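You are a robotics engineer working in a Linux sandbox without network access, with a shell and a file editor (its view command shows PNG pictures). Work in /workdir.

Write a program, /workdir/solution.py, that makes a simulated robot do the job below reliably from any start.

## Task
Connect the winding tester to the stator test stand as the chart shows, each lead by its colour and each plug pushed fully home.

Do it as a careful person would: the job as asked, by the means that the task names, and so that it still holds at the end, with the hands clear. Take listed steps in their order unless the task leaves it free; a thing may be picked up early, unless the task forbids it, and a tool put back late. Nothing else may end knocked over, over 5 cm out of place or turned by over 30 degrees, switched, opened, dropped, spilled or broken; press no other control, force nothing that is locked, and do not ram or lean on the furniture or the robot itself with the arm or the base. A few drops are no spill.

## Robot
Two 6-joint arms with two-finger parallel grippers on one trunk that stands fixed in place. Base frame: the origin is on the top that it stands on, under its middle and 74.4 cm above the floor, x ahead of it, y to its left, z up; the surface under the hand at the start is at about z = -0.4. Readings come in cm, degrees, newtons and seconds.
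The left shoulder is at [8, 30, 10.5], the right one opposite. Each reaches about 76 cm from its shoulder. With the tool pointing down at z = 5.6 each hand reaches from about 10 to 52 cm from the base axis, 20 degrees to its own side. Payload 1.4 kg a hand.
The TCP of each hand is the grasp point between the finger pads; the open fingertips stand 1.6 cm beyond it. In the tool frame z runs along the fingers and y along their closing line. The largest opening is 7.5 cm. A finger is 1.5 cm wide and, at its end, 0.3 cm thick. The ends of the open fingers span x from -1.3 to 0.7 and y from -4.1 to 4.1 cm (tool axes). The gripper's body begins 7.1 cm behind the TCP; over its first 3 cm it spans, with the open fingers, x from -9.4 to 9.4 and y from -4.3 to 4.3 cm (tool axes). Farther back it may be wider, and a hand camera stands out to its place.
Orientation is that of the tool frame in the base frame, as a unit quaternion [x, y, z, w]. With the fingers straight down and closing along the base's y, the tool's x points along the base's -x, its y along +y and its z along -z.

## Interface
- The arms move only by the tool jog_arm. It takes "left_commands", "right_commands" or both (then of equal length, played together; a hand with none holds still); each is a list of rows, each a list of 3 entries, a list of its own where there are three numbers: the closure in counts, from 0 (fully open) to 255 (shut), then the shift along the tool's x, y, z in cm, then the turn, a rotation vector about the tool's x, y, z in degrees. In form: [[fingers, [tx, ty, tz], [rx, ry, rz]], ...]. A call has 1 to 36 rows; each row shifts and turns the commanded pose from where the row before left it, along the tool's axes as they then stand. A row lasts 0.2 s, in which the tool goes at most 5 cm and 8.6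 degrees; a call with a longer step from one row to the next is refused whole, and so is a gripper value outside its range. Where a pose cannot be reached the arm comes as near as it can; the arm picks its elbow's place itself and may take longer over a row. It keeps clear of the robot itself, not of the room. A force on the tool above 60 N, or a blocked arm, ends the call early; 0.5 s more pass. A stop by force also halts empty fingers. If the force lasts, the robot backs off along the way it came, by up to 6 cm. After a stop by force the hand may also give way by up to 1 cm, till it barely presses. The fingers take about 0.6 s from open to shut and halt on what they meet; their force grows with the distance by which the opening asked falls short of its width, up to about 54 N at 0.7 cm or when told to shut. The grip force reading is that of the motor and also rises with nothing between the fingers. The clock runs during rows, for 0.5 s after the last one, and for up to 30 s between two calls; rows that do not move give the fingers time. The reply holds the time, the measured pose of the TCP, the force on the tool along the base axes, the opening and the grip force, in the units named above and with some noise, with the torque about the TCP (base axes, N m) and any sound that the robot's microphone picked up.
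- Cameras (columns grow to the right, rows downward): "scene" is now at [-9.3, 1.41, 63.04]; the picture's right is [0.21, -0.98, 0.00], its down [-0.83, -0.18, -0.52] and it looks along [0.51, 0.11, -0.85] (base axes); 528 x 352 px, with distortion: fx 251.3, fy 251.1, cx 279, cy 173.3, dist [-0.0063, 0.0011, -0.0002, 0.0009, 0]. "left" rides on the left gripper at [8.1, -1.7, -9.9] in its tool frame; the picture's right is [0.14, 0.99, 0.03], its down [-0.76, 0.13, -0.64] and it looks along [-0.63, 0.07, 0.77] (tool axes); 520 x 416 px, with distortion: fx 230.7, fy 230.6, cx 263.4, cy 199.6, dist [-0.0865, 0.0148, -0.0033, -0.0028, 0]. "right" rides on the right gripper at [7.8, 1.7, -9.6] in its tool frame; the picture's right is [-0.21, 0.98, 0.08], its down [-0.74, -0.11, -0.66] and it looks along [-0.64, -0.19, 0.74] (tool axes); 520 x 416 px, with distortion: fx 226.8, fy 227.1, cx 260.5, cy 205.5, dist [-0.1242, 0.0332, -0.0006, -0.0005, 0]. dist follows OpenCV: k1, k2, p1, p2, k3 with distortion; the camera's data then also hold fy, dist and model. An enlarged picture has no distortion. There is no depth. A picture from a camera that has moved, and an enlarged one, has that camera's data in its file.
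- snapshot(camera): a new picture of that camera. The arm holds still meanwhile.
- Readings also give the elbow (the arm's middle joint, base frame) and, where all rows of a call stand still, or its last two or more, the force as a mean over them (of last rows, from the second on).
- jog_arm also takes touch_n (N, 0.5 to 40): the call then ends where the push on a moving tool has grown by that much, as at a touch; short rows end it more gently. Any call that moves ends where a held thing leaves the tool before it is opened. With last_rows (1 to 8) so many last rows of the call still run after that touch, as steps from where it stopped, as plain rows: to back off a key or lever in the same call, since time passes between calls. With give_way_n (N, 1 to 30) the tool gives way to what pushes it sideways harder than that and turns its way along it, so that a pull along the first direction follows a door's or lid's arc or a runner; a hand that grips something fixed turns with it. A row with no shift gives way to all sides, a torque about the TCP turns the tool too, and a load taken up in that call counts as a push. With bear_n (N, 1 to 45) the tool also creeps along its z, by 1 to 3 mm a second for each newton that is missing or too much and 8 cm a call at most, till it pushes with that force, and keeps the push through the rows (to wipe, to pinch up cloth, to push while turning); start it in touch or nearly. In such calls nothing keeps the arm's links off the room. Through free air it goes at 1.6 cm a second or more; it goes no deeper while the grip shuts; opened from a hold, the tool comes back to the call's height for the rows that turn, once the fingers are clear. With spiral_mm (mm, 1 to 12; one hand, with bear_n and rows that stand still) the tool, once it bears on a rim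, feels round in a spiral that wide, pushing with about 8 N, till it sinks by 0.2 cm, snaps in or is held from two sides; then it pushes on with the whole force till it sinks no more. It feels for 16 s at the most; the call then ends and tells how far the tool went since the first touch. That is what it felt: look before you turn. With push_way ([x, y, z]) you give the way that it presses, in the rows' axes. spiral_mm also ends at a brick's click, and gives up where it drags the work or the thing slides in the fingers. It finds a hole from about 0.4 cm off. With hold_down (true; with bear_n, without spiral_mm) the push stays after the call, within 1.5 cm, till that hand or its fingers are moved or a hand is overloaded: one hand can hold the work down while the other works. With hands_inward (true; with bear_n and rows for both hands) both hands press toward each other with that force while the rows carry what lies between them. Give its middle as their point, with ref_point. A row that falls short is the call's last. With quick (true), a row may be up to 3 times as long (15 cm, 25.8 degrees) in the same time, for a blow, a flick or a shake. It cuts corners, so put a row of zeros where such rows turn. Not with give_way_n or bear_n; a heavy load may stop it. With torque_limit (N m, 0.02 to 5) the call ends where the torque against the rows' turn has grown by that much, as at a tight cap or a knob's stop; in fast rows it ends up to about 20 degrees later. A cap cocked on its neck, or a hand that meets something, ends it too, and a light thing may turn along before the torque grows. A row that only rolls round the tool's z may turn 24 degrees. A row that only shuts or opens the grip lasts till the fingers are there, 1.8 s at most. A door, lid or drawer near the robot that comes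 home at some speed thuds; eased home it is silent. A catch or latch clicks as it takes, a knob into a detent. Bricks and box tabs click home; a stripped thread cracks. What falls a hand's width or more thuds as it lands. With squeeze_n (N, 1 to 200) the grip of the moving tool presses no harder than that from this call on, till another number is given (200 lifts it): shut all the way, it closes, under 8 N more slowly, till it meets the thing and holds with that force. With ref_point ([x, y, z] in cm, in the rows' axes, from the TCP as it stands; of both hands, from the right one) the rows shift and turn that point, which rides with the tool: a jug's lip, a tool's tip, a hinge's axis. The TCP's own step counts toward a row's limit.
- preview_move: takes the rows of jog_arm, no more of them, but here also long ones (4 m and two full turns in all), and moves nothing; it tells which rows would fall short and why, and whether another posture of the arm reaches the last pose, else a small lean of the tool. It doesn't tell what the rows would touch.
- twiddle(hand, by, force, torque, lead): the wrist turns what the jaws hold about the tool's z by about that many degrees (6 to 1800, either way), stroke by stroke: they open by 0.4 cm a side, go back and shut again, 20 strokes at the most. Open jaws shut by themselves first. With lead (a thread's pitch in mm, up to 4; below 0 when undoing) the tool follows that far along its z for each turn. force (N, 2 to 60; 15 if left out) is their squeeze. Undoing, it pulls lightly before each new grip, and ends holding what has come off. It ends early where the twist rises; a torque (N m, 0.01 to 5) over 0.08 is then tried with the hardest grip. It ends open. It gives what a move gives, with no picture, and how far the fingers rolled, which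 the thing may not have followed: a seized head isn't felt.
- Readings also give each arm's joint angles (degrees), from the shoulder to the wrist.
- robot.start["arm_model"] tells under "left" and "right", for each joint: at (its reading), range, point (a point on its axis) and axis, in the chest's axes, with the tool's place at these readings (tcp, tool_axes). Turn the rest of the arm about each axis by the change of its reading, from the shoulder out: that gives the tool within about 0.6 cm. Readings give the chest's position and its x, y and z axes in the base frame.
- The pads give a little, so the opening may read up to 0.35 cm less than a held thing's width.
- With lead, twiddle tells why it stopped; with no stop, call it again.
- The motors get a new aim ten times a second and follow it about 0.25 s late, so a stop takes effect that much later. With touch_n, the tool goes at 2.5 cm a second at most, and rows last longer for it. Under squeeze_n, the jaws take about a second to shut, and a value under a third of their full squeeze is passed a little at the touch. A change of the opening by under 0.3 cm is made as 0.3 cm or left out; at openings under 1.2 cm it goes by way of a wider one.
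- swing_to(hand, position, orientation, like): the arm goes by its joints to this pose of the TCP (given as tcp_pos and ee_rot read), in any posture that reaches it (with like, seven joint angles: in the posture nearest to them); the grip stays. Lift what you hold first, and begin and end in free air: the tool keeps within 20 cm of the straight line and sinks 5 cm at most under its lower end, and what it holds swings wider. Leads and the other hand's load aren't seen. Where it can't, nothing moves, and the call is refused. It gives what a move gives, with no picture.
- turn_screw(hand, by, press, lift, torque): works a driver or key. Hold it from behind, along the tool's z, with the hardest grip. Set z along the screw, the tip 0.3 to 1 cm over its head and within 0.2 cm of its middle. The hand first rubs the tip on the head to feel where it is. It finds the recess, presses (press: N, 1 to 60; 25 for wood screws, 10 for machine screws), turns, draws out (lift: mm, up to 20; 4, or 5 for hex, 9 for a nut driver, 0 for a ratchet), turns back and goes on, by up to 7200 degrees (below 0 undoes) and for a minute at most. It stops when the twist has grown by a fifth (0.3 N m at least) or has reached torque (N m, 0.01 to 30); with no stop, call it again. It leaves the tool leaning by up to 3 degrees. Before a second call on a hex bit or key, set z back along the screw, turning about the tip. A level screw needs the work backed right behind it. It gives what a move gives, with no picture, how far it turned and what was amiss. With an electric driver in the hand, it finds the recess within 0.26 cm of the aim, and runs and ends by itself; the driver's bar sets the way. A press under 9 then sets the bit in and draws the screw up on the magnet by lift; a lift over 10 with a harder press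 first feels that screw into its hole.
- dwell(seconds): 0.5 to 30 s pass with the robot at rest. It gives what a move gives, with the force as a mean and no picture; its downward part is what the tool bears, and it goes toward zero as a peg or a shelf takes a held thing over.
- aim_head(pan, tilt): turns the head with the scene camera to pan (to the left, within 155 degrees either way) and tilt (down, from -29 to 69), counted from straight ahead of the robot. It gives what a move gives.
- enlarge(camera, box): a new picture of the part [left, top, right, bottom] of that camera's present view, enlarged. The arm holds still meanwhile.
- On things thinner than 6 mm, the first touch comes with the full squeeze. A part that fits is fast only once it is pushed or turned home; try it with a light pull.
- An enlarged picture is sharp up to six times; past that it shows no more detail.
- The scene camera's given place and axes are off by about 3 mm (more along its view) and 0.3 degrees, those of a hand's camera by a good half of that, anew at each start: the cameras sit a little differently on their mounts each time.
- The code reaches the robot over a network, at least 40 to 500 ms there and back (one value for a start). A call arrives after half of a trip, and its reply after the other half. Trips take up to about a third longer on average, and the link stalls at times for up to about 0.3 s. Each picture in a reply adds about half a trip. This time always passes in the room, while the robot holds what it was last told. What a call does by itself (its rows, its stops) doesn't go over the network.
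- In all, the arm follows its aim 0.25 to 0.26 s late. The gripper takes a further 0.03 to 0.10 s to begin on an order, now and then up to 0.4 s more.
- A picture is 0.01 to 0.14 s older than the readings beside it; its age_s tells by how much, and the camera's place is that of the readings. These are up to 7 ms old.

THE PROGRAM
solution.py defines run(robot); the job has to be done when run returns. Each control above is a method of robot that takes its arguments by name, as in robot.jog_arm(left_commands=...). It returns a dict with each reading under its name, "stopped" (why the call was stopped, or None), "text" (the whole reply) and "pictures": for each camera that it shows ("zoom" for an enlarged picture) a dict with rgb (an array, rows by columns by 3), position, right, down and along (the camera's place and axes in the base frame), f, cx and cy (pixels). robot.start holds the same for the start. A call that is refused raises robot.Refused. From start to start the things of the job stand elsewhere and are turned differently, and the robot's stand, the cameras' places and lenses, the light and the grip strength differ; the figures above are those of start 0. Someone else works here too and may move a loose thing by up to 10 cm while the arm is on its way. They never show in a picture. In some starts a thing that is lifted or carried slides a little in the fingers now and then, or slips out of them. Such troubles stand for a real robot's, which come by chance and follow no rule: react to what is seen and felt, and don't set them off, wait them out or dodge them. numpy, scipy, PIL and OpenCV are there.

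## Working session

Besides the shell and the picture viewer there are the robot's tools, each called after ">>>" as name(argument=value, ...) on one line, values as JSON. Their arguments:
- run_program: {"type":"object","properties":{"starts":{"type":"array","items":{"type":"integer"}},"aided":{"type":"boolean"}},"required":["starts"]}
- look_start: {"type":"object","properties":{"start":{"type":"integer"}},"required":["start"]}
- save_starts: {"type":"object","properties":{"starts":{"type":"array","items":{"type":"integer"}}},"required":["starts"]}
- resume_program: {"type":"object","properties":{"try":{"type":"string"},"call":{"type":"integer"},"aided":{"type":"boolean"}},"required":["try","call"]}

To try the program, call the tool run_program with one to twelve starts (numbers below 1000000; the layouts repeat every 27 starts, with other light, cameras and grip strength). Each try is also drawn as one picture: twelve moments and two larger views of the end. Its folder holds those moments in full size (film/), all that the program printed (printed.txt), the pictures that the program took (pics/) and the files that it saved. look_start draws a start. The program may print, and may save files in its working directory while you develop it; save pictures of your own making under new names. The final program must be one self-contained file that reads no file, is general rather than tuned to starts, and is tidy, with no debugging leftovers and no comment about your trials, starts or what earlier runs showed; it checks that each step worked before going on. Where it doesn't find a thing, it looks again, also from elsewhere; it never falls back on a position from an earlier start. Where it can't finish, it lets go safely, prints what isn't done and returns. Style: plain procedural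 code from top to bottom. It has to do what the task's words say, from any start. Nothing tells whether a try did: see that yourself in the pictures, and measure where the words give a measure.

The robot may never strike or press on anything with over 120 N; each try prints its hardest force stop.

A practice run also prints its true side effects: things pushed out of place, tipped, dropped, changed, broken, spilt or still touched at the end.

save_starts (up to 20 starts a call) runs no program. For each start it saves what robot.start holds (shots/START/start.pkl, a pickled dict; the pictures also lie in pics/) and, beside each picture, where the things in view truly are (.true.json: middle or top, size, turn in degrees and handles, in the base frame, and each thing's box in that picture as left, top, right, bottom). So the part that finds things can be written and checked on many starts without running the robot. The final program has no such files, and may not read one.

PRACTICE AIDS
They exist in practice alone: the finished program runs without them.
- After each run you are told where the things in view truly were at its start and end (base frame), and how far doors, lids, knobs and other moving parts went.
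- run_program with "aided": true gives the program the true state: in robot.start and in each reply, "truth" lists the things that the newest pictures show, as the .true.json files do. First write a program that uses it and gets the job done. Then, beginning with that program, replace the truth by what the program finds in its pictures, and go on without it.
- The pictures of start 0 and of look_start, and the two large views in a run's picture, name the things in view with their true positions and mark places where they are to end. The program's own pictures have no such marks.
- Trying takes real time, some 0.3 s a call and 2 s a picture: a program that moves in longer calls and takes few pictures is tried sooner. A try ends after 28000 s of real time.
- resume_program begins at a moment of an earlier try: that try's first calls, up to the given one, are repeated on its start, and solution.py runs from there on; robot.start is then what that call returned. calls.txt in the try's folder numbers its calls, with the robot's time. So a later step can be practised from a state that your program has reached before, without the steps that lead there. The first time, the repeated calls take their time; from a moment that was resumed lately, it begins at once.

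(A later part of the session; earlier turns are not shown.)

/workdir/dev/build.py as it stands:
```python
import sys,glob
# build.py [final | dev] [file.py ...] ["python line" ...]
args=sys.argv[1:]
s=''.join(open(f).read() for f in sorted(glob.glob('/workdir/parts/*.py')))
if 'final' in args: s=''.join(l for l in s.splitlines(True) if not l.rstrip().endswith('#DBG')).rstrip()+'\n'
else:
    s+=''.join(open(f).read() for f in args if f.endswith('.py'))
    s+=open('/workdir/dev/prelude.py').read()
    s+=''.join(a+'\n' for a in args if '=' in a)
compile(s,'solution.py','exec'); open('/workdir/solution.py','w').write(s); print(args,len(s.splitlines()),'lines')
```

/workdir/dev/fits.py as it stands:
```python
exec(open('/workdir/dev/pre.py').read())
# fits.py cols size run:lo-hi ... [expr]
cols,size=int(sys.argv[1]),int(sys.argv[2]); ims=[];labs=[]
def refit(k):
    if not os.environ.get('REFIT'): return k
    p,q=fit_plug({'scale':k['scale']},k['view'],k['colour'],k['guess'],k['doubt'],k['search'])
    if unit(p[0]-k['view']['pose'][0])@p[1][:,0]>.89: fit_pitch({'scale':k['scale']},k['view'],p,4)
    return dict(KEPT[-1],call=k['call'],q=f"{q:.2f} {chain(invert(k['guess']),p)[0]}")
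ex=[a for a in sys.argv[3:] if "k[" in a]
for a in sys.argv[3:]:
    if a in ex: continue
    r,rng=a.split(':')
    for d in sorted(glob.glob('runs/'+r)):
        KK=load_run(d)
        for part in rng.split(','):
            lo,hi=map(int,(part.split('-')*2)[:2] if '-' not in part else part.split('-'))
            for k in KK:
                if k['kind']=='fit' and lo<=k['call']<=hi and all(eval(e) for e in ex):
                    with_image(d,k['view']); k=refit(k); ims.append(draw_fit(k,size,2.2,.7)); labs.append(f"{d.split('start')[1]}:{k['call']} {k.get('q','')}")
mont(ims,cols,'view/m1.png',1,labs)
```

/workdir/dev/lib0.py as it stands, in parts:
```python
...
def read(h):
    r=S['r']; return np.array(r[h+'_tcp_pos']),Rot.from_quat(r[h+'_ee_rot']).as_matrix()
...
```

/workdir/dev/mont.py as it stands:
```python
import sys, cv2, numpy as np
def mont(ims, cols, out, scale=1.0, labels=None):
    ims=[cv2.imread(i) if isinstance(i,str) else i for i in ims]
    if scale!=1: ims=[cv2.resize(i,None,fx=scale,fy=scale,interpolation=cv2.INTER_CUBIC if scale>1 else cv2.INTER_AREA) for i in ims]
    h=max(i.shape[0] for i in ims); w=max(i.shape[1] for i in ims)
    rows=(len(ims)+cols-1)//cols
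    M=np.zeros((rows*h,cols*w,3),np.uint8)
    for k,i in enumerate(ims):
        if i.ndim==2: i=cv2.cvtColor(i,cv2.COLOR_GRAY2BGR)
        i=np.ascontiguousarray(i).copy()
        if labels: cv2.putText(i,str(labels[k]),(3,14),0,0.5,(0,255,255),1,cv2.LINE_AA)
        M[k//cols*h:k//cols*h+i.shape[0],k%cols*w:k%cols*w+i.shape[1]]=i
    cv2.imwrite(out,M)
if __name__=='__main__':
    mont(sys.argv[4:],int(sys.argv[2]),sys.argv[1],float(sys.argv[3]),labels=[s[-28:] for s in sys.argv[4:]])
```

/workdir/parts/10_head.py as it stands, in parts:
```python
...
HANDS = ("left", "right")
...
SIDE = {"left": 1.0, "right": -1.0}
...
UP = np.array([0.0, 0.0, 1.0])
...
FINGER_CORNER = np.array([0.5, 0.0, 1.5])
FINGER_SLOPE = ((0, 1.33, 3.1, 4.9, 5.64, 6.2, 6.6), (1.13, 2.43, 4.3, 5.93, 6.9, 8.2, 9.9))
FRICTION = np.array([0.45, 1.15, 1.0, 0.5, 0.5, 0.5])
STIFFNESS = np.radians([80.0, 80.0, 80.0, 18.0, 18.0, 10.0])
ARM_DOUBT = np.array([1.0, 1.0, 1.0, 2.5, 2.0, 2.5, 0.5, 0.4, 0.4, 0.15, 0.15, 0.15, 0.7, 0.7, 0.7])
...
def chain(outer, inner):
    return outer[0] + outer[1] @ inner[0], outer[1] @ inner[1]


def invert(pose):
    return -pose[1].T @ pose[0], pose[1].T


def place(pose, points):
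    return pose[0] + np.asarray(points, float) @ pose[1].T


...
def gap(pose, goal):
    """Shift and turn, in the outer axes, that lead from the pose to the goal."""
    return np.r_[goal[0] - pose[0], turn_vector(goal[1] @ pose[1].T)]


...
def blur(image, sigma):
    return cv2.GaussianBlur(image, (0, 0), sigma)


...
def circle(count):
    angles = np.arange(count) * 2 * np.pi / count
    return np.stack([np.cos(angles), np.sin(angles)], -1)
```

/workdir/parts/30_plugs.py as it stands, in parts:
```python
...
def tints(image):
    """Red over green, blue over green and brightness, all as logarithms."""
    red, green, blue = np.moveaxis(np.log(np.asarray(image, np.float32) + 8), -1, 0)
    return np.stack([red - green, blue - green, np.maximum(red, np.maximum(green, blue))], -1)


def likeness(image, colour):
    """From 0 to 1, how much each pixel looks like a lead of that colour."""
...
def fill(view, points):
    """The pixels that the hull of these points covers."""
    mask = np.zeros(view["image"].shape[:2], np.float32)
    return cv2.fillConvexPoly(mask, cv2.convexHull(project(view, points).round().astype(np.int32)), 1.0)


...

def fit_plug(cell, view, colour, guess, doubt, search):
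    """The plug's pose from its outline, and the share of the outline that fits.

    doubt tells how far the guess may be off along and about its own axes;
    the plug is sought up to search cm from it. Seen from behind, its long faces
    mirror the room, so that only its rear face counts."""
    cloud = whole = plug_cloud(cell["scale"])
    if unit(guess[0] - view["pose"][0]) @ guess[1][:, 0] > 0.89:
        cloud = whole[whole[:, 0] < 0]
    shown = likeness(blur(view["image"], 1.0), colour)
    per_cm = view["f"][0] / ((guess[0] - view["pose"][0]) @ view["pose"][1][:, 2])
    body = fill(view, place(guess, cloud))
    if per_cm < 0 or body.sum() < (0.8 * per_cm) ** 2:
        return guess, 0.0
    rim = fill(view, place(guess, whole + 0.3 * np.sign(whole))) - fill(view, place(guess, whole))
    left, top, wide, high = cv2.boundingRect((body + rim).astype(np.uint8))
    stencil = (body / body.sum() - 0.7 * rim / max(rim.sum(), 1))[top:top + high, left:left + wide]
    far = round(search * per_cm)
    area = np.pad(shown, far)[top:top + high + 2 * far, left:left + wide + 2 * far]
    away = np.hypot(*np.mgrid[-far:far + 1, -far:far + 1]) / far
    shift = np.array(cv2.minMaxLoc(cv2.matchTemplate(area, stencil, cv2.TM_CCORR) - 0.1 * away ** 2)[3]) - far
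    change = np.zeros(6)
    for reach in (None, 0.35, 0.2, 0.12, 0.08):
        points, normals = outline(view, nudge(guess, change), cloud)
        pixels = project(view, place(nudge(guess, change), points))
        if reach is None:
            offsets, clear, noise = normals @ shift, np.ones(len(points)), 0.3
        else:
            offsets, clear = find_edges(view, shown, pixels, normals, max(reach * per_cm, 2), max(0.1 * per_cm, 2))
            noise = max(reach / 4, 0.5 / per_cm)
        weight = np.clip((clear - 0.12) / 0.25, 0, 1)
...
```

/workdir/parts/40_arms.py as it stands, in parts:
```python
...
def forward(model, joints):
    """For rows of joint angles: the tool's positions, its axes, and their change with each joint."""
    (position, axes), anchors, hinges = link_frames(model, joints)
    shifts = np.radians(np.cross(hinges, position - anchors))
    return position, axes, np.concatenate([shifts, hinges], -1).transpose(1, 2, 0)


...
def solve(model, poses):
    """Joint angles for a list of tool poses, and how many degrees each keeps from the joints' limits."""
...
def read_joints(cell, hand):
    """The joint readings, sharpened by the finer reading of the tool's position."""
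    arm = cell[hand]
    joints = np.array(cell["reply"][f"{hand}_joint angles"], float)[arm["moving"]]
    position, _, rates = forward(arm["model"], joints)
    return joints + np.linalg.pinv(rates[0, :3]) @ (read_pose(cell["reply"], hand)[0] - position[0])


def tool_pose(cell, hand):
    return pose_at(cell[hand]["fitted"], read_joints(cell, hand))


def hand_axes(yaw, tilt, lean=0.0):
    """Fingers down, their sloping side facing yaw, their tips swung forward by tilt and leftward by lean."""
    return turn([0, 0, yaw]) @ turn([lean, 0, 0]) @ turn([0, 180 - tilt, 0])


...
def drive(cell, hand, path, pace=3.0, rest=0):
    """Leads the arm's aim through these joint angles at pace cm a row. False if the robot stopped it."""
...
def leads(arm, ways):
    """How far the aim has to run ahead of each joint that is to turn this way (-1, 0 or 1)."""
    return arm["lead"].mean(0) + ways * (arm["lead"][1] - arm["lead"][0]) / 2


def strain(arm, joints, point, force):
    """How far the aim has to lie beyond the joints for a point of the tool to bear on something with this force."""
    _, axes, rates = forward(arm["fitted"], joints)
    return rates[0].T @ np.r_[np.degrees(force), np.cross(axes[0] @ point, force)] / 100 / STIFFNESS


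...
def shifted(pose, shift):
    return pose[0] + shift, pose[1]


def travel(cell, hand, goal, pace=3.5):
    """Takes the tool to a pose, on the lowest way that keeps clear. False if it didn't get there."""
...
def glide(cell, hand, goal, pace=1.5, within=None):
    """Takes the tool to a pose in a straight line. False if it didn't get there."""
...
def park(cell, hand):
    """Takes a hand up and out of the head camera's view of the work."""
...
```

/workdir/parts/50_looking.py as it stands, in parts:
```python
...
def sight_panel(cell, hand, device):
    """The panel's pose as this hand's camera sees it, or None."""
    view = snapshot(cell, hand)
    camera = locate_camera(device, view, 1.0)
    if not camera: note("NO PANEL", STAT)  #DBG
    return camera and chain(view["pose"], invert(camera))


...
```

```bash
cd /workdir && for r in 012 013 014 015; do echo == $r; grep -E "lead" runs/${r}_start0/log.txt | grep -v settle | sed -E 's/  +/ /g' | awk '{print}' | tail -22 | head -14 | cut -c1-170; done
```

```text
== 012
[43 60s] drive r 6 q [ 0. -8. 134. 54. 90. 72.] lead [-0.23 0.76 0.7 -0.74 -0.55 -0.43] tcp [26.01, -25.54, 2.96] F [-0.1, 1.6, 2.4] w 4.00
[45 63s] drive r 6 q [ 0. -7. 138. 49. 90. 72.] lead [ 0.27 0.95 0.31 -0.29 0.27 0.79] tcp [25.98, -25.57, 1.21] F [-0.9, -0.1, 2.5] w 2.81
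[46 64s] drive r 5 q [ 0. -7. 138. 50. 90. 72.] lead [ 0. 1.05 -1.22 0.42 0.01 0.01] tcp [25.71, -25.57, 1.24] F [-4.3, 0.9, -0.4] w 2.81
[47 66s] drive r 5 q [ 0. -6. 137. 50. 90. 72.] lead [-0. 0.95 -1.18 -0.98 0. 0.09] tcp [25.85, -25.57, 1.17] F [-5.2, 0.8, 0.1] w 2.81
[49 68s] drive r 4 q [ 0. -6. 137. 50. 90. 72.] lead [ 0.01 0.76 -1.02 -1.03 -0.01 0.1 ] tcp [25.9, -25.58, 1.17] F [-4.6, 0.2, 0.2] w 1.28
[50 71s] drive r 8 q [ 0. -10. 129. 63. 90. 72.] lead [-0. -0.15 -1.11 0.32 0. 0. ] tcp [25.82, -25.58, 6.17] F [0.6, 1.8, -2.4] w 1.28
[52 74s] drive r 12 q [ 14. 8. 112. 60. 90. 23.] lead [ 0.22 1.04 -0.98 -0.4 0.46 -0.63] tcp [30.64, -22.13, 5.57] F [-5.2, -1.8, -2.1] w 1.26
[53 76s] drive r 6 q [ 13. 11. 118. 51. 90. 23.] lead [ 0.02 0.95 0.93 -0.83 0.06 -0.23] tcp [30.64, -22.26, 1.64] F [-0.3, 0.4, 2.5] w 1.26
[54 78s] drive r 5 q [ 13. 11. 118. 51. 90. 23.] lead [ 0.09 0.38 0.73 -0.27 0.1 0. ] tcp [30.44, -22.32, 1.58] F [3.1, 1.5, 2.1] w 1.26
[55 80s] drive r 5 q [ 14. 11. 118. 51. 90. 23.] lead [ 0.31 0.22 -0.14 -0.2 0.02 -0.01] tcp [30.44, -22.16, 1.58] F [-1.9, -0.7, 0.7] w 1.26
[56 81s] drive r 4 q [ 14. 11. 118. 52. 90. 23.] lead [ 0.3 0.24 -0.1 -0.58 -0.27 -0.11] tcp [30.33, -22.26, 1.62] F [-1.4, -1.6, 0.6] w 2.96
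[57 84s] drive r 8 q [ 13. 8. 110. 63. 90. 23.] lead [ 0.21 -0.81 -0.73 0.36 -0.02 0.01] tcp [30.45, -22.35, 6.5] F [-0.6, -0.7, -2.7] w 2.96
[58 86s] drive r 10 q [-32. -24. 97. 72. 89. -3.] lead [-0.11 -0.52 0.26 0.3 -0.56 -0.2 ] tcp [25.65, -42.1, 25.52] F [0.3, 2.4, -3.0] w 2.96
[65 92s] drive r 12 q [ 32. -15. 136. 41. 125. 59.] lead [ 0.34 0.3 0.96 -0.69 1.2 1.07] tcp [29.87, -22.83, 5.9] F [0.1, -0.7, 1.8] w 3.96
== 013
[4 115s] drive r 5 q [ 36. -1. 129. 20. 115. 34.] lead [-0.44 1.23 -1.45 -0.59 -0.94 -0.45] tcp [35.98, -14.02, 4.35] F [-3.6, -3.1, -0.9] w 1.28
[5 117s] drive r 5 q [ 36. -1. 129. 21. 115. 34.] lead [-0.06 0.43 -1.14 0.39 0.19 0.22] tcp [35.92, -14.06, 4.5] F [-2.6, -2.8, -2.1] w 1.28
[8 120s] drive r 5 q [ 35. 0. 128. 21. 114. 33.] lead [-0.08 1.09 -1.1 -1.01 -0.26 0.15] tcp [36.49, -14.46, 4.27] F [-3.9, -2.6, -0.3] w 1.28
[9 121s] drive r 5 q [ 35. 0. 129. 20. 114. 33.] lead [ 0.41 -0.45 0.75 -1. 1.23 1.11] tcp [36.39, -14.55, 4.17] F [4.0, 2.8, -0.3] w 1.28
[12 124s] drive r 5 q [ 35. 0. 128. 21. 114. 33.] lead [ 0.27 0.99 -1.1 -0.31 0.41 0.46] tcp [36.48, -14.21, 4.31] F [-2.7, -4.7, -0.3] w 1.28
[13 126s] drive r 5 q [ 35. 0. 128. 21. 114. 33.] lead [-0.09 -0.53 -0.13 -0.3 0.42 0.55] tcp [36.54, -14.31, 4.34] F [1.1, 0.3, -1.1] w 1.28
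[16 128s] drive r 5 q [ 35. 1. 128. 21. 114. 33.] lead [-0.52 0.87 -1.02 -1.24 -0.69 -0.25] tcp [36.75, -14.22, 4.34] F [-3.7, -2.7, -1.7] w 1.28
[19 131s] drive r 5 q [ 34. 1. 127. 21. 114. 33.] lead [-0.27 0.88 -1.07 -1.79 -0.26 -0.18] tcp [37.1, -14.37, 4.43] F [-5.5, -3.1, -1.0] w 1.28
[22 133s] drive r 4 q [ 34. 1. 127. 20. 114. 32.] lead [-0.39 1.12 -1.33 -1.93 -0.23 -0.24] tcp [37.22, -14.42, 4.4] F [-6.6, -3.0, -0.8] w 1.28
[25 136s] drive r 4 q [ 34. 2. 126. 21. 114. 32.] lead [-0.46 1.19 -1.26 -2.26 -0.21 -0.29] tcp [37.53, -14.45, 4.43] F [-7.4, -3.2, -0.7] w 1.28
[28 138s] drive r 4 q [ 33. 2. 126. 21. 113. 31.] lead [-0.48 1.3 -1.29 -2.43 -0.15 -0.14] tcp [37.85, -14.51, 4.44] F [-7.8, -3.5, 0.3] w 1.28
[31 141s] drive r 4 q [ 33. 3. 125. 21. 112. 31.] lead [-0.52 1.59 -1.35 -3.08 0.28 -0.07] tcp [37.97, -14.55, 4.45] F [-8.4, -2.8, 1.2] w 1.28
[34 143s] drive r 5 q [ 33. 3. 125. 21. 112. 31.] lead [-0.7 1.42 -1.63 -4.22 0.84 0.03] tcp [38.03, -14.58, 4.45] F [-10.3, -3.2, 0.6] w 1.28
[37 146s] drive r 5 q [ 33. 3. 125. 21. 113. 31.] lead [-0.95 1.21 -1.71 -5.6 1.37 0.04] tcp [38.09, -14.57, 4.5] F [-8.7, -1.5, 1.3] w 1.28
== 014
[1 161s] drive r 4 q [ 32. 3. 125. 21. 112. 31.] lead [-0.1 0.31 -0.26 -0.48 0.53 0.55] tcp [38.23, -14.52, 4.49] F [0.8, 1.0, 0.0] w 1.28
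[4 165s] drive l 11 q [ 44. 1. 91. 52. 76. -16.] lead [-0.09 -0.92 -0.79 0.77 -0.4 -0.32] tcp [31.0, 1.84, 19.7] F [-1.0, -1.1, -2.5] w 1.96
[7 167s] drive l 6 q [ 44. 2. 92. 53. 76. -16.] lead [-0.11 0.97 0.66 0.72 0.24 -0.01] tcp [30.64, 2.13, 19.01] F [-0.1, 0.3, 1.8] w 1.96
[8 169s] drive l 5 q [ 44. 3. 93. 55. 76. -16.] lead [0.06 0.6 1.02 0.54 0.53 0.1 ] tcp [30.19, 2.74, 17.23] F [-1.4, -0.1, 2.6] w 1.96
[9 171s] drive l 5 q [ 44. 5. 94. 56. 77. -16.] lead [ 0.03 0.59 0.82 0.56 0.37 -0.02] tcp [29.55, 3.52, 15.46] F [0.2, -1.2, 1.6] w 1.96
[10 173s] drive l 5 q [ 44. 6. 96. 58. 77. -16.] lead [-0.05 0.82 0.78 0.57 0.29 -0.02] tcp [28.84, 4.3, 14.02] F [-1.0, -0.3, 1.5] w 1.96
[11 174s] drive l 5 q [ 44. 7. 97. 59. 77. -16.] lead [-0.04 1.01 0.6 0.6 0.32 -0.02] tcp [28.07, 5.18, 12.59] F [-1.4, 1.0, 1.5] w 1.96
[12 176s] drive l 5 q [ 44. 8. 98. 61. 78. -16.] lead [-0.05 0.85 0.76 0.34 0.35 0.07] tcp [27.27, 6.08, 11.24] F [-1.7, -0.4, 1.1] w 1.96
[14 179s] drive r 8 q [ 32. 3. 125. 21. 112. 31.] lead [-0.72 1.23 -1.65 -5.33 1.95 0.13] tcp [38.33, -14.56, 4.52] F [-6.3, 0.6, 1.8] w 1.28
[16 181s] drive r 7 q [ 32. 3. 124. 21. 112. 31.] lead [-1.17 0.84 -2.51 -7.74 3.29 0.03] tcp [38.56, -14.6, 4.52] F [-11.0, -0.8, -2.2] w 1.28
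[18 184s] drive r 5 q [ 32. 3. 124. 20. 112. 31.] lead [-1.42 0.6 -3.01 -9.04 4.08 0.04] tcp [38.76, -14.61, 4.55] F [-13.9, -1.9, -2.3] w 1.28 heard: snap
[20 186s] drive r 5 q [ 32. 4. 124. 20. 112. 31.] lead [ -1.68 0.34 -3.5 -10.35 4.94 -0.06] tcp [38.95, -14.59, 4.57] F [-11.7, -0.2, -3.9] w 1.28
[22 188s] drive r 5 q [ 31. 4. 124. 19. 112. 31.] lead [ -1.47 -0.32 -3.83 -10.91 5.88 -0.06] tcp [39.54, -14.66, 4.56] F [-11.5, 0.1, -6.0] w 1.28
[24 191s] drive r 5 q [ 31. 4. 124. 18. 112. 31.] lead [ -1.51 -0.66 -4.31 -11.96 6.71 -0.15] tcp [39.87, -14.73, 4.58] F [-12.9, -0.6, -8.1] w 1.28
== 015
[1 161s] drive r 4 q [ 32. 3. 125. 21. 112. 31.] lead [-0.1 0.31 -0.26 -0.48 0.53 0.55] tcp [38.23, -14.52, 4.49] F [0.8, 1.0, 0.0] w 1.28
[4 164s] drive r 5 q [ 33. 2. 127. 18. 113. 32.] lead [ 0.86 -0.99 0.85 2.24 1.67 1.2 ] tcp [38.07, -14.31, 4.37] F [9.0, 2.4, -0.8] w 1.28
[6 166s] drive r 4 q [ 33. 3. 125. 20. 113. 31.] lead [-0.3 1.49 -1.23 -1.7 -0.03 -0.27] tcp [38.26, -14.51, 4.43] F [-5.1, -1.6, 1.2] w 1.28
[8 168s] drive r 6 q [ 33. 2. 127. 19. 114. 32.] lead [ 0.72 -1.08 0.98 1.98 1.33 1.06] tcp [38.08, -14.34, 4.36] F [8.6, 2.0, 0.1] w 1.28
[10 170s] drive r 4 q [ 33. 3. 125. 21. 113. 31.] lead [-0.43 1.34 -0.94 -2.16 -0.17 -0.21] tcp [38.25, -14.51, 4.43] F [-8.4, -2.9, 1.9] w 1.28
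[12 173s] drive r 6 q [ 33. 2. 127. 18. 114. 32.] lead [ 0.79 -0.98 0.86 2.23 1.44 1.24] tcp [38.09, -14.34, 4.38] F [8.9, 2.0, -0.6] w 1.28
[14 175s] drive r 5 q [ 32. 3. 125. 20. 113. 31.] lead [-0.3 1.4 -1.09 -1.74 -0.07 -0.13] tcp [38.32, -14.52, 4.44] F [-5.6, -3.1, 0.1] w 1.28
[16 178s] drive r 6 q [ 33. 2. 126. 19. 114. 32.] lead [ 0.67 -1.29 1.26 1.75 1.15 1.08] tcp [38.14, -14.33, 4.38] F [9.2, 3.4, 0.1] w 1.28
[18 180s] drive r 6 q [ 32. 3. 125. 20. 112. 31.] lead [-0.11 1.38 -1.1 -1.64 0.17 -0.09] tcp [38.4, -14.55, 4.43] F [-5.6, -2.4, 0.0] w 1.28
[20 183s] drive r 6 q [ 33. 2. 127. 18. 113. 32.] lead [ 0.95 -1.21 1.12 2.28 1.62 1.39] tcp [38.23, -14.33, 4.4] F [12.5, 2.3, -0.4] w 1.28
[22 185s] drive r 6 q [ 32. 3. 125. 20. 113. 31.] lead [-0.27 1.08 -0.98 -1.23 -0.48 -0.38] tcp [38.56, -14.52, 4.42] F [-4.5, -2.4, 0.9] w 1.28 heard: snap
```

```bash
cd /workdir && cat > dev/f3.py <<'EOF'
exec(open('/workdir/dev/pre.py').read())
import re
cell=pickle.load(open(f'runs/017_start0/cell_38.pkl','rb'))
for r,lo,hi in (('013',16,40),('014',7,24)):
  for l in open(f'runs/{r}_start0/log.txt'):
    m=re.search(r'\[(\d+) .*drive (\w) \d+ q \[(.*?)\] lead \[(.*?)\] tcp .* F \[(.*?)\]',l)
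    if m and lo<=int(m[1])<=hi:
        h={'l':'left','r':'right'}[m[2]]
        q=np.array(m[3].split(),float); e=np.array(m[4].split(),float); F=np.array(m[5].split(','),float)
        J=forward(cell[h]['model'],q)[2][0].copy(); J[:3]=np.degrees(J[:3])/100
        print(m[1],h[0],'read',F,'K80',-np.linalg.solve(J.T,np.radians(e)*[80,80,80,18,18,10]),'K40',-np.linalg.solve(J.T,np.radians(e)*[40,40,40,10,10,10]))
EOF
python3 dev/f3.py | sed -E 's/  +/ /g'; grep -l STIFF dev/*.py
```

```text
16 r read [-3.7 -2.7 -1.7] K80 [-9.73 -3.52 0.18 0.52 -1.86 0.27] K40 [-4.94 -1.66 0.18 0.24 -0.91 0.09]
19 r read [-5.5 -3.1 -1. ] K80 [-9.35 -4.56 0.59 0.71 -1.53 0.35] K40 [-4.73 -2.19 0.43 0.33 -0.73 0.14]
22 r read [-6.6 -3. -0.8] K80 [-11.78 -5.69 0.39 0.93 -2.02 0.49] K40 [-5.96 -2.74 0.34 0.44 -0.97 0.2 ]
25 r read [-7.4 -3.2 -0.7] K80 [-12.03 -5.27 1.25 0.84 -1.88 0.42] K40 [-6.09 -2.51 0.8 0.4 -0.89 0.16]
28 r read [-7.8 -3.5 0.3] K80 [-12.73 -5.45 1.63 0.87 -1.96 0.45] K40 [-6.42 -2.63 1. 0.41 -0.92 0.19]
31 r read [-8.4 -2.8 1.2] K80 [-14.24 -6.37 2.95 1.06 -1.92 0.51] K40 [-7.16 -3.11 1.7 0.5 -0.89 0.23]
34 r read [-10.3 -3.2 0.6] K80 [-15.19 -5.97 3.07 1. -1.68 0.48] K40 [-7.62 -2.92 1.85 0.47 -0.73 0.22]
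37 r read [-8.7 -1.5 1.3] K80 [-15.39 -4.29 4.13 0.68 -1.05 0.31] K40 [-7.73 -2.06 2.48 0.3 -0.38 0.12]
40 r read [-10.8 -0.7 1.8] K80 [-16.84 -3.95 3.88 0.68 -1.01 0.3 ] K40 [-8.44 -1.88 2.43 0.3 -0.33 0.12]
7 l read [-0.1 0.3 1.8] K80 [-1.47 0.72 2.53 -0.19 -0.28 0.08] K40 [-0.74 0.36 1.21 -0.11 -0.15 0.04]
8 l read [-1.4 -0.1 2.6] K80 [ 2.28 -1.24 5.36 0.52 0.65 -0.24] K40 [ 1.16 -0.6 2.64 0.24 0.32 -0.13]
9 l read [ 0.2 -1.2 1.6] K80 [ 1.34 -0.87 3.99 0.27 0.35 -0.11] K40 [ 0.67 -0.44 1.95 0.12 0.17 -0.05]
10 l read [-1. -0.3 1.5] K80 [-0. -0.25 3.61 0.03 -0.01 -0.01] K40 [-0.01 -0.13 1.77 0. -0.01 -0. ]
11 l read [-1.4 1. 1.5] K80 [-1.53 1.1 2.58 -0.39 -0.4 0.08] K40 [-0.78 0.55 1.25 -0.21 -0.21 0.04]
12 l read [-1.7 -0.4 1.1] K80 [-0.05 -0.13 3.78 -0.03 -0.03 -0.03] K40 [-0.01 -0.05 1.87 -0.03 -0.02 -0.02]
14 r read [-6.3 0.6 1.8] K80 [-14.46 -5.24 4.04 0.99 -0.92 0.49] K40 [-7.23 -2.58 2.41 0.47 -0.32 0.23]
16 r read [-11. -0.8 -2.2] K80 [-17.65 -4.93 2.92 1.04 -0.74 0.5 ] K40 [-8.84 -2.39 2.03 0.49 -0.15 0.22]
18 r read [-13.9 -1.9 -2.3] K80 [-19.36 -4.87 2.28 1.08 -0.62 0.54] K40 [-9.68 -2.36 1.8 0.52 -0.05 0.25]
20 r read [-11.7 -0.2 -3.9] K80 [-21. -4.54 1.99 1.13 -0.5 0.54] K40 [-10.51 -2.15 1.76 0.54 0.05 0.23]
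22 r read [-11.5 0.1 -6. ] K80 [-19. -4.51 0.03 1.3 0.03 0.66] K40 [-9.49 -2.15 0.82 0.64 0.34 0.3 ]
24 r read [-12.9 -0.6 -8.1] K80 [-19.64 -5.03 -1.08 1.48 0.22 0.76] K40 [-9.82 -2.4 0.34 0.74 0.47 0.34]
dev/e8.py
dev/x0.py
```

```bash
cd /workdir && cat > dev/x2.py <<'EOF'
import pickle
def work(cell):
    R=[]; rng=np.random.default_rng(1)
    for h,kind in (('left','tester'),('right','stand')):
        arm=cell[h]; dev=cell['devices'][kind]; arm['opening']=0.0
        def rec(tag,see=False):
            p=sight_panel(cell,h,dev) if see else None
            R.append((h,tag,arm['aim'].copy(),read_joints(cell,h),np.r_[cell['reply'][h+'_contact_force'],cell['reply'][h+'_ft_torque']],p and gap(dev['pose'],p),chain(invert(dev['pose']),tool_pose(cell,h))))
        ax=hand_axes(10*SIDE[h],25); T=(np.array([36,SIDE[h]*36,cell['table']])-ax@FINGER_CORNER,ax)
        travel(cell,h,shifted(T,3*UP)); glide(cell,h,shifted(T,-.6*UP),.7)
        for i in range(40):
            q=read_joints(cell,h); f=rng.uniform(8,40)
            drive(cell,h,[q+strain(arm,q,FINGER_CORNER,np.r_[rng.uniform(-.3,.3,2),-1]*f)+rng.uniform(-1,1,6)*[1,1,1,2,2,2]],1.5,3); rec('press')
        drive(cell,h,[read_joints(cell,h)]); glide(cell,h,shifted(tool_pose(cell,h),6*UP))
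        ax=hand_axes(0,50); P=lambda x:chain(dev['pose'],(np.array([x,0,-1.7]),ax))
        travel(cell,h,P(-5)); glide(cell,h,P(-2.5),.7); rec('free',True); glide(cell,h,P(-1.2),.4); rec('push',True)
        for f in range(3,46,3):
            q=read_joints(cell,h); way=np.linalg.solve(forward(arm['fitted'],q)[2][0],np.r_[dev['pose'][1][:,0],0,0,0])
            drive(cell,h,[q+leads(arm,np.clip(5*way,-1,1))+strain(arm,q,np.array([-.6,0,1.5]),f*dev['pose'][1][:,0])],1,3); rec('push%d'%f,True)
            if R[-1][5] is None or R[-1][5][0]>2.5: break
        drive(cell,h,[read_joints(cell,h)]); glide(cell,h,P(-6)); park(cell,h)
    pickle.dump((R,{h:cell[h] for h in HANDS}),open('R.pkl','wb'))
EOF
python3 dev/build.py dev/x2.py
```

```text
['dev/x2.py'] 1449 lines
```

>>> run_program(starts=[0,5,11])

```text
start 0: the program ran to its end; ended at 316 s after 168 calls; force stops 0; side effects: none; picture: runs/019_start0/film.png
truly, at the start (base frame, cm): red test lead middle [29.7, -1.5, -0.1]; red plug middle [34.5, 23.6, 0.3], turned -155.0 degrees; red plug middle [26.2, -25.6, 0.3], turned -178.0 degrees; yellow test lead middle [20.8, 9.6, -0.1]; yellow plug middle [22.6, 35.0, 0.3], turned -155.0 degrees; yellow plug middle [21.7, -16.2, 0.3], turned -84.0 degrees; blue test lead middle [39.2, 8.8, -0.1]; blue plug middle [42.8, 34.1, 0.3], turned -35.0 degrees; blue plug middle [36.9, -16.9, 0.3], turned -52.0 degrees; black test lead middle [24.5, 2.0, -0.1]; black plug middle [28.8, 26.2, 0.3], turned -85.0 degrees; black plug middle [13.9, -19.6, 0.3], turned -178.0 degrees; green test lead middle [34.1, -6.0, 0.0]; green plug middle [42.7, 18.6, 0.3], turned -144.0 degrees; green plug middle [28.9, -30.7, 0.3], turned -22.0 degrees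; stator test stand middle [46.5, -19.6, 6.7], turned -96.0 degrees
truly, at the end (base frame, cm): red test lead middle [29.7, -1.5, -0.1]; red plug middle [34.5, 23.6, 0.3], turned -153.0 degrees; red plug middle [26.2, -25.6, 0.3], turned 2.0 degrees; yellow test lead middle [20.6, 9.6, -0.1]; yellow plug middle [22.6, 35.0, 0.3], turned -148.0 degrees; yellow plug middle [19.5, -16.4, 0.3], turned -90.0 degrees; blue test lead middle [39.2, 8.8, -0.1]; blue plug middle [42.8, 34.1, 0.3], turned -35.0 degrees; blue plug middle [36.9, -16.9, 0.3], turned -51.0 degrees; black test lead middle [24.6, 2.0, -0.1]; black plug middle [28.7, 26.4, 0.3], turned -93.0 degrees; black plug middle [13.9, -19.6, 0.3], turned 179.0 degrees; green test lead middle [35.1, -9.3, 0.0]; green plug middle [42.6, 13.2, 0.3], turned 167.0 degrees; green plug middle [28.9, -31.4, 0.3], turned 5.0 degrees; phase separator middle [29.0, 53.9, 4.6], turned -98.0 degrees

start 5: the program ran to its end; ended at 299 s after 172 calls; force stops 0; side effects: none; picture: runs/019_start5/film.png
truly, at the start (base frame, cm): red test lead middle [28.7, 17.7, -0.3]; red plug middle [29.0, 41.1, 0.2], turned -66.0 degrees; red plug middle [28.5, -8.3, -0.1], turned 7.0 degrees; yellow test lead middle [24.3, 11.7, -0.6]; yellow plug middle [18.5, -12.5, -0.1], turned 86.0 degrees; blue test lead middle [41.4, 13.7, -0.6]; blue plug middle [45.9, 39.5, -0.1], turned -150.0 degrees; blue plug middle [37.1, -12.1, -0.1], turned -38.0 degrees; black test lead middle [28.1, 12.7, -0.6]; black plug middle [34.6, 35.7, -0.1], turned 155.0 degrees; black plug middle [25.3, -12.3, -0.1], turned -23.0 degrees; green test lead middle [34.5, 3.8, -0.6]; green plug middle [37.6, 26.2, -0.1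], turned -81.0 degrees; green plug middle [28.7, -19.3, -0.1], turned -77.0 degrees; winding tester middle [52.6, 21.0, 4.7], turned -100.0 degrees; stator test stand middle [49.0, -12.3, 6.4], turned -93.0 degrees
truly, at the end (base frame, cm): red test lead middle [28.7, 17.7, -0.3]; red plug middle [28.9, 41.2, 0.2], turned -66.0 degrees; red plug middle [28.5, -8.3, -0.1], turned 0.0 degrees; yellow test lead middle [24.3, 11.7, -0.6]; yellow plug middle [19.7, 36.8, -0.1], turned 126.0 degrees; yellow plug middle [18.5, -12.5, -0.1], turned 86.0 degrees; blue test lead middle [41.4, 13.7, -0.6]; blue plug middle [45.9, 39.5, -0.1], turned -149.0 degrees; blue plug middle [37.1, -12.1, -0.1], turned -39.0 degrees; black test lead middle [28.1, 12.7, -0.6]; black plug middle [34.3, 36.0, -0.1], turned 150.0 degrees; black plug middle [23.9, -12.4, -0.1], turned -18.0 degrees; green test lead middle [34.5, 3.8, -0.6]; green plug middle [37.6, 26.2, -0.1], turned -81.0 degrees; green plug middle [28.7, -19.3, -0.1], turned -77.0 degrees; phase separator middle [32.9, 64.8, 4.2], turned -99.0 degrees

start 11: the program ran to its end; ended at 312 s after 170 calls; force stops 0; side effects: none; picture: runs/019_start11/film.png
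truly, at the start (base frame, cm): red test lead middle [30.3, 10.3, 0.2]; red plug middle [32.5, 36.1, 0.2], turned -110.0 degrees; red plug middle [28.4, -15.6, 0.2], turned -76.0 degrees; yellow test lead middle [20.5, 9.0, -0.1]; yellow plug middle [20.8, 30.9, 0.2], turned -46.0 degrees; yellow plug middle [9.5, -12.6, 0.2], turned -156.0 degrees; blue test lead middle [33.7, 17.7, 0.0]; blue plug middle [27.3, 39.9, 0.2], turned -21.0 degrees; blue plug middle [34.7, -4.5, 0.2], turned 103.0 degrees; black test lead middle [24.1, 18.5, -0.2]; black plug middle [23.3, -7.5, 0.2], turned -67.0 degrees; green test lead middle [30.0, 2.0, 0.2]; green plug middle [39.5, 25.0, 0.2], turned 173.0 degrees; green plug middle [24.2, -22.2, 0.2], turned -31.0 degrees; winding tester middle [50.8, 16.8, 4.8], turned -93.0 degrees; stator test stand middle [47.4, -13.2, 6.4], turned -77.0 degrees
truly, at the end (base frame, cm): red test lead middle [30.7, 10.1, 0.2]; red plug middle [32.5, 36.0, 0.2], turned -95.0 degrees; red plug middle [28.4, -15.6, 0.2], turned -92.0 degrees; yellow test lead middle [20.5, 9.0, -0.1]; yellow plug middle [20.8, 30.9, 0.2], turned -46.0 degrees; yellow plug middle [9.5, -12.6, 0.2], turned -156.0 degrees; blue test lead middle [33.7, 17.7, 0.0]; blue plug middle [27.3, 39.9, 0.2], turned -26.0 degrees; blue plug middle [34.7, -4.5, 0.2], turned 99.0 degrees; black test lead middle [24.1, 18.5, -0.2]; black plug middle [25.0, 44.5, 0.2], turned -145.0 degrees; black plug middle [23.3, -7.5, 0.2], turned -67.0 degrees; green test lead middle [30.7, 1.7, 0.2]; green plug middle [44.2, 21.7, 0.2], turned 138.0 degrees; green plug middle [24.2, -22.2, 0.2], turned -36.0 degrees; phase separator middle [29.9, 60.7, 4.5], turned -94.0 degrees
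```

```bash
cd /workdir && cat > dev/f4.py <<'EOF'
exec(open('/workdir/dev/pre.py').read())
for s in (0,5,11):
    R,arms=pickle.load(open(f'runs/019_start{s}/R.pkl','rb'))
    for h in HANDS:
        X=[r for r in R if r[0]==h and r[1]=='press']; A=[];B=[];E=[];T=[]
        for r in X:
            J=forward(arms[h]['model'],r[3])[2][0].copy(); J[:3]=np.degrees(J[:3])/100
            W=np.array([1,1,1,30,30,30])
            A.append(np.c_[-np.linalg.inv(J.T)*np.radians(r[2]-r[3]),np.eye(6)]*W[:,None]); B.append(r[4]*W); E.append(np.radians(r[2]-r[3])); T.append(-J.T@r[4])
        A=np.concatenate(A);B=np.concatenate(B); k=np.linalg.lstsq(A,B,rcond=None)[0]; E=np.array(E);T=np.array(T)
        print(s,h,k[:6],(A@k-B).reshape(-1,6).std(0),'per joint',np.array([np.polyfit(E[:,i],T[:,i],1)[0] for i in range(6)]),np.array([np.corrcoef(E[:,i],T[:,i])[0,1] for i in range(6)]))
for s in (0,5,11):
    R,arms=pickle.load(open(f'runs/019_start{s}/R.pkl','rb'))
    for h in HANDS:
        print(s,h,' '.join(f"{r[1][4:]}:{-r[4][0]:.0f}/{r[5][0] if r[5] is not None else 99:.1f}" for r in R if r[0]==h and r[1][:4] in('push','free')))
EOF
python3 dev/f4.py | sed -E 's/  +/ /g'
```

```text
0 left [13.99 15.32 14.1 2.67 2.98 5.88] [2.73 2.48 7.36 1.31 4.06 1.52] per joint [68.4 80.68 81.73 14. 11.33 9.14] [0.96 0.97 0.99 0.93 0.92 0.93]
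0 right [11.35 20.9 16.68 3.29 2.36 5.04] [2.81 2.78 7.21 1.97 4.2 1.57] per joint [67.75 84.82 79.56 13.8 11.31 8.75] [0.96 0.98 0.99 0.91 0.95 0.95]
5 left [15.66 23.83 19.07 3.29 3.15 4.25] [2.56 2.42 7.33 2.03 4.42 1.59] per joint [67.87 87.92 83.69 13.85 11.37 8.62] [0.94 0.97 0.99 0.94 0.97 0.93]
5 right [12.45 30.44 27.66 4.55 2.48 4.42] [2.51 2.5 5.63 2.07 4.39 1.72] per joint [64.31 77.52 74.52 11.76 9.73 8.07] [0.94 0.96 0.97 0.93 0.9 0.89]
11 left [12.58 16.81 11.08 2.27 2.8 5.31] [2.72 2.55 7.7 1.78 4.11 1.01] per joint [66.77 81.88 76.79 13.3 12.04 8.9 ] [0.96 0.97 0.98 0.9 0.93 0.93]
11 right [16.65 17.8 13.22 2.38 3.56 6.12] [2.88 2.7 7.2 2.14 3.76 1.44] per joint [67.83 82.21 80.54 13.55 11.16 9.11] [0.97 0.97 0.98 0.89 0.97 0.93]
0 left :6/-0.0 :14/0.0 3:6/0.1 6:8/0.1 9:10/0.3 12:12/0.3 15:9/1.7 18:13/2.0 21:14/2.4 24:13/3.0
0 right :5/-0.0 :10/0.0 3:9/0.0 6:11/0.1 9:11/0.3 12:11/1.1 15:9/2.7
5 left :5/0.1 :5/0.1 3:6/0.1 6:8/0.1 9:10/0.2 12:14/0.2 15:20/0.2 18:18/0.3 21:21/0.4 24:22/0.6 27:19/1.1 30:21/1.5 33:25/1.7 36:20/3.5
5 right :10/-0.1 :12/-0.0 3:10/0.4 6:9/1.3 9:12/2.6
11 left :6/0.1 :10/0.1 3:7/0.1 6:9/0.1 9:15/0.2 12:16/0.2 15:16/0.4 18:20/0.6 21:17/1.3 24:16/2.5
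11 right :5/0.1 :6/0.1 3:5/0.1 6:7/0.1 9:10/0.2 12:10/0.5 15:10/1.3 18:12/2.7
```

```bash
cd /workdir && cat > dev/f5.py <<'EOF'
exec(open('/workdir/dev/pre.py').read())
im=np.full((620,960,3),255,np.uint8); D=[]
for s,c in ((0,(255,0,0)),(5,(0,160,0)),(11,(0,0,255))):
    R,arms=pickle.load(open(f'runs/019_start{s}/R.pkl','rb'))
    for r in R:
        J=forward(arms[r[0]]['model'],r[3])[2][0].copy(); J[:3]=np.degrees(J[:3])/100
        D.append((r[2]-r[3],-J.T@r[4],c,r[1]=='press'))
E=np.array([d[0] for d in D]);T=np.array([d[1] for d in D])
for i in range(6):
    ox,oy=160+320*(i%3),155+310*(i//3); ex=abs(E[:,i]).max(); K=[80,80,80,10,10,10][i]; ty=np.radians(ex)*K*1.3
    cv2.line(im,(ox-150,oy),(ox+150,oy),(0,0,0)); cv2.line(im,(ox,oy-150),(ox,oy+150),(0,0,0)); cv2.line(im,(ox-150,oy+115),(ox+150,oy-115),(150,150,150))
    for e,t,c,p in D: cv2.circle(im,(int(ox+150*e[i]/ex),int(oy-150*t[i]/ty)),2,c,-1 if p else 1)
    cv2.putText(im,f'j{i+1} x max {ex:.1f} deg, line K={K}',(ox-150,oy-135),0,.45,(0,0,0))
cv2.imwrite('view/m1.png',im)
EOF
python3 dev/f5.py
```

```text
(no output)
```

View /workdir/view/m1.png

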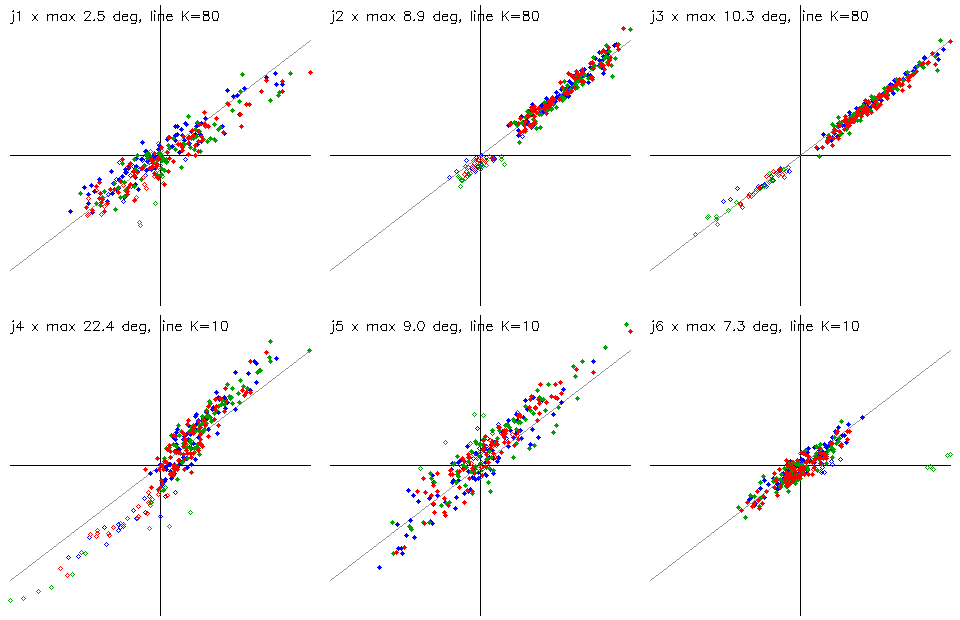

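```bash
cd /workdir
grep -h "sight black" runs/017_start*/log.txt | sed -E 's/  +/ /g' | awk '{print $1,$5,$6,$NF}' | tr '\n' ';' | cut -c1-1500; python3 dev/fits.py 6 200 '017_start*:49-60' "k['colour']=='black'" "k['doubt'][2]>.1" "k['search']!=2 or 1"
```

```text
[50 2.00 0 0.53;[52 0.80 0 0.80;[56 0.50 0 0.60;[75 2.00 0 0.55;[79 0.80 0 0.11;[94 2.00 0 0.56;[98 0.80 0 0.15;[50 2.00 0 0.54;[52 0.80 0 0.52;[56 0.50 0 0.39;[79 2.00 0 0.23;[79 2.00 -15 0.14;[79 2.00 15 0.27;[96 2.00 0 0.16;[96 2.00 -15 0.13;[96 2.00 15 0.30;[50 2.00 0 0.56;[53 0.80 0 0.57;[55 0.50 0 0.58;[50 2.00 0 0.65;[52 0.80 0 0.66;[56 0.50 0 0.58;[72 2.00 0 0.67;[76 0.80 0 0.59;[79 0.50 0 0.59;[50 2.00 0 0.56;[54 0.80 0 0.30;[69 2.00 0 0.56;[71 0.80 0 0.30;[50 2.00 0 0.56;[54 0.80 0 0.23;[69 2.00 0 0.54;[73 0.80 0 0.25;[50 2.00 0 0.54;[54 0.80 0 0.18;[69 2.00 0 0.54;[72 0.80 0 0.15;[50 2.00 0 0.61;[54 0.80 0 0.30;[69 2.00 0 0.60;[73 0.80 0 0.30;
```

View /workdir/view/m1.png

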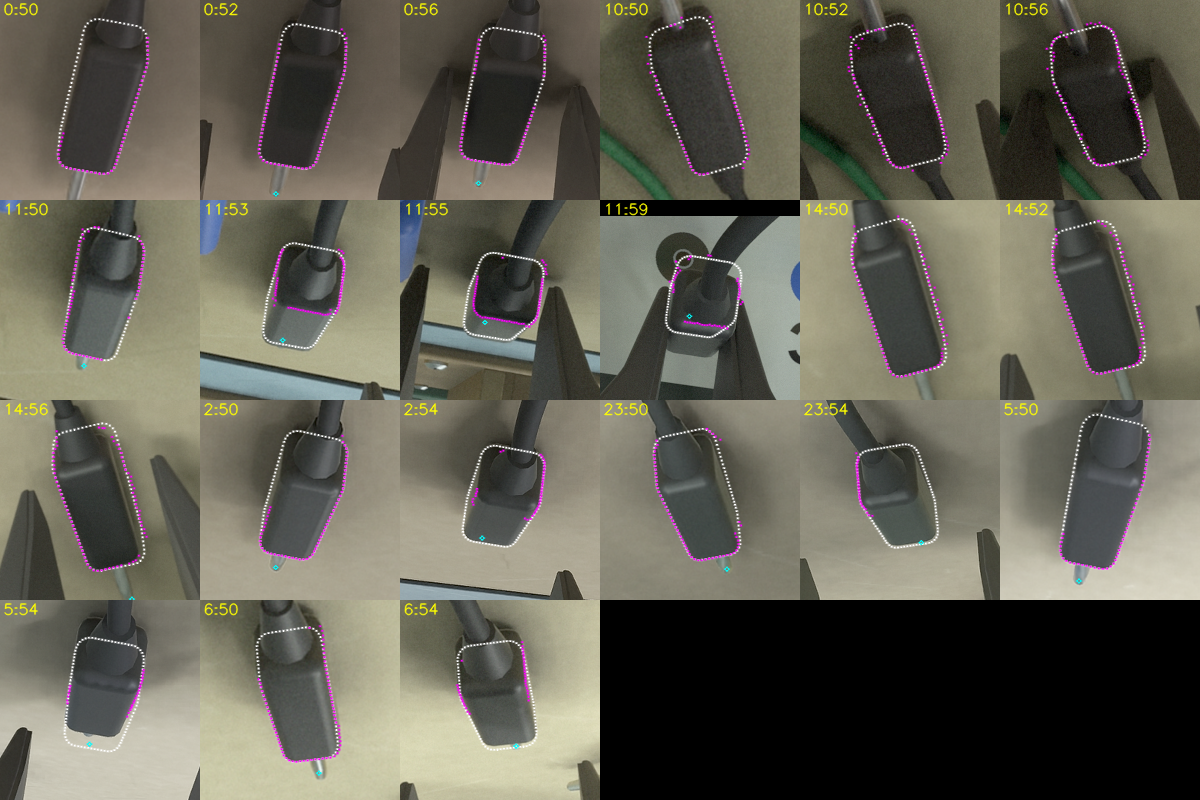

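```bash
cd /workdir && python3 - <<'EOF'
import re
p='parts/30_plugs.py'; s=open(p).read()
s=s.replace('''def fit_plug(cell, view, colour, guess, doubt, search):''','''def edge_likeness(view, colour, per_cm):
    """Like likeness, for close views. Black is told from its soft shadow by being darker than what lies next to it."""
    image = blur(view["image"], max(1.0, 0.02 * per_cm))
    if colour != "black":
        return likeness(image, colour)
    tint = tints(image)
    grey = np.clip((0.5 - np.linalg.norm(tint[..., :2], axis=-1)) / 0.2, 0, 1)
    return 0.5 + 0.5 * np.minimum(np.tanh((blur(tint[..., 2], 0.15 * per_cm) - tint[..., 2]) / 0.08), grey)


def fit_plug(cell, view, colour, guess, doubt, search):''')
old=s[s.index('    shown = likeness(blur(view["image"], 1.0), colour)\n    per_cm'):s.index('    far = round(search * per_cm)')]
new='''    per_cm = view["f"][0] / ((guess[0] - view["pose"][0]) @ view["pose"][1][:, 2])
    core, body, hull, around = (fill(view, place(guess, points + grown * np.sign(points)))
                                for points, grown in ((cloud, -0.2), (cloud, 0), (whole, 0), (whole, 0.3)))
    if per_cm < 0 or body.sum() < (0.8 * per_cm) ** 2:
        return guess, 0.0
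    shown = edge_likeness(view, colour, per_cm)
    rim = around - hull
    if colour == "black":
        soft = blur(body, 0.1 * per_cm)
        body, rim = body * (1 - soft), soft * (1 - body)
    left, top, wide, high = cv2.boundingRect(around.astype(np.uint8))
    stencil = (body / body.sum() - 0.7 * rim / max(rim.sum(), 1))[top:top + high, left:left + wide]
'''
s=s.replace(old,new)
s=s.replace('''    core, body, hull, around = (fill(view, place(guess, points + grown * np.sign(points)))
                                for points, grown in ((cloud, -0.2), (cloud, 0), (whole, 0), (whole, 0.3)))
''','''    body, hull, around = (fill(view, place(guess, points)) for points in (cloud, whole, whole + 0.3 * np.sign(whole)))
''')
open(p,'w').write(s)
p='parts/10_head.py'; s=open(p).read()
s=s.replace("[0.45, 1.15, 1.0, 0.5, 0.5, 0.5]","[0.35, 0.8, 0.85, 1.0, 0.55, 0.45]").replace("80.0, 18.0, 18.0, 10.0","80.0, 10.0, 10.0, 10.0")
open(p,'w').write(s)
EOF
REFIT=1 python3 dev/fits.py 7 190 '017_start*:49-100' "k['colour']=='black'" "k['doubt'][2]>.1" "k['call']<62 or k['search']<2" >/dev/null
```

```text
(no output)
```

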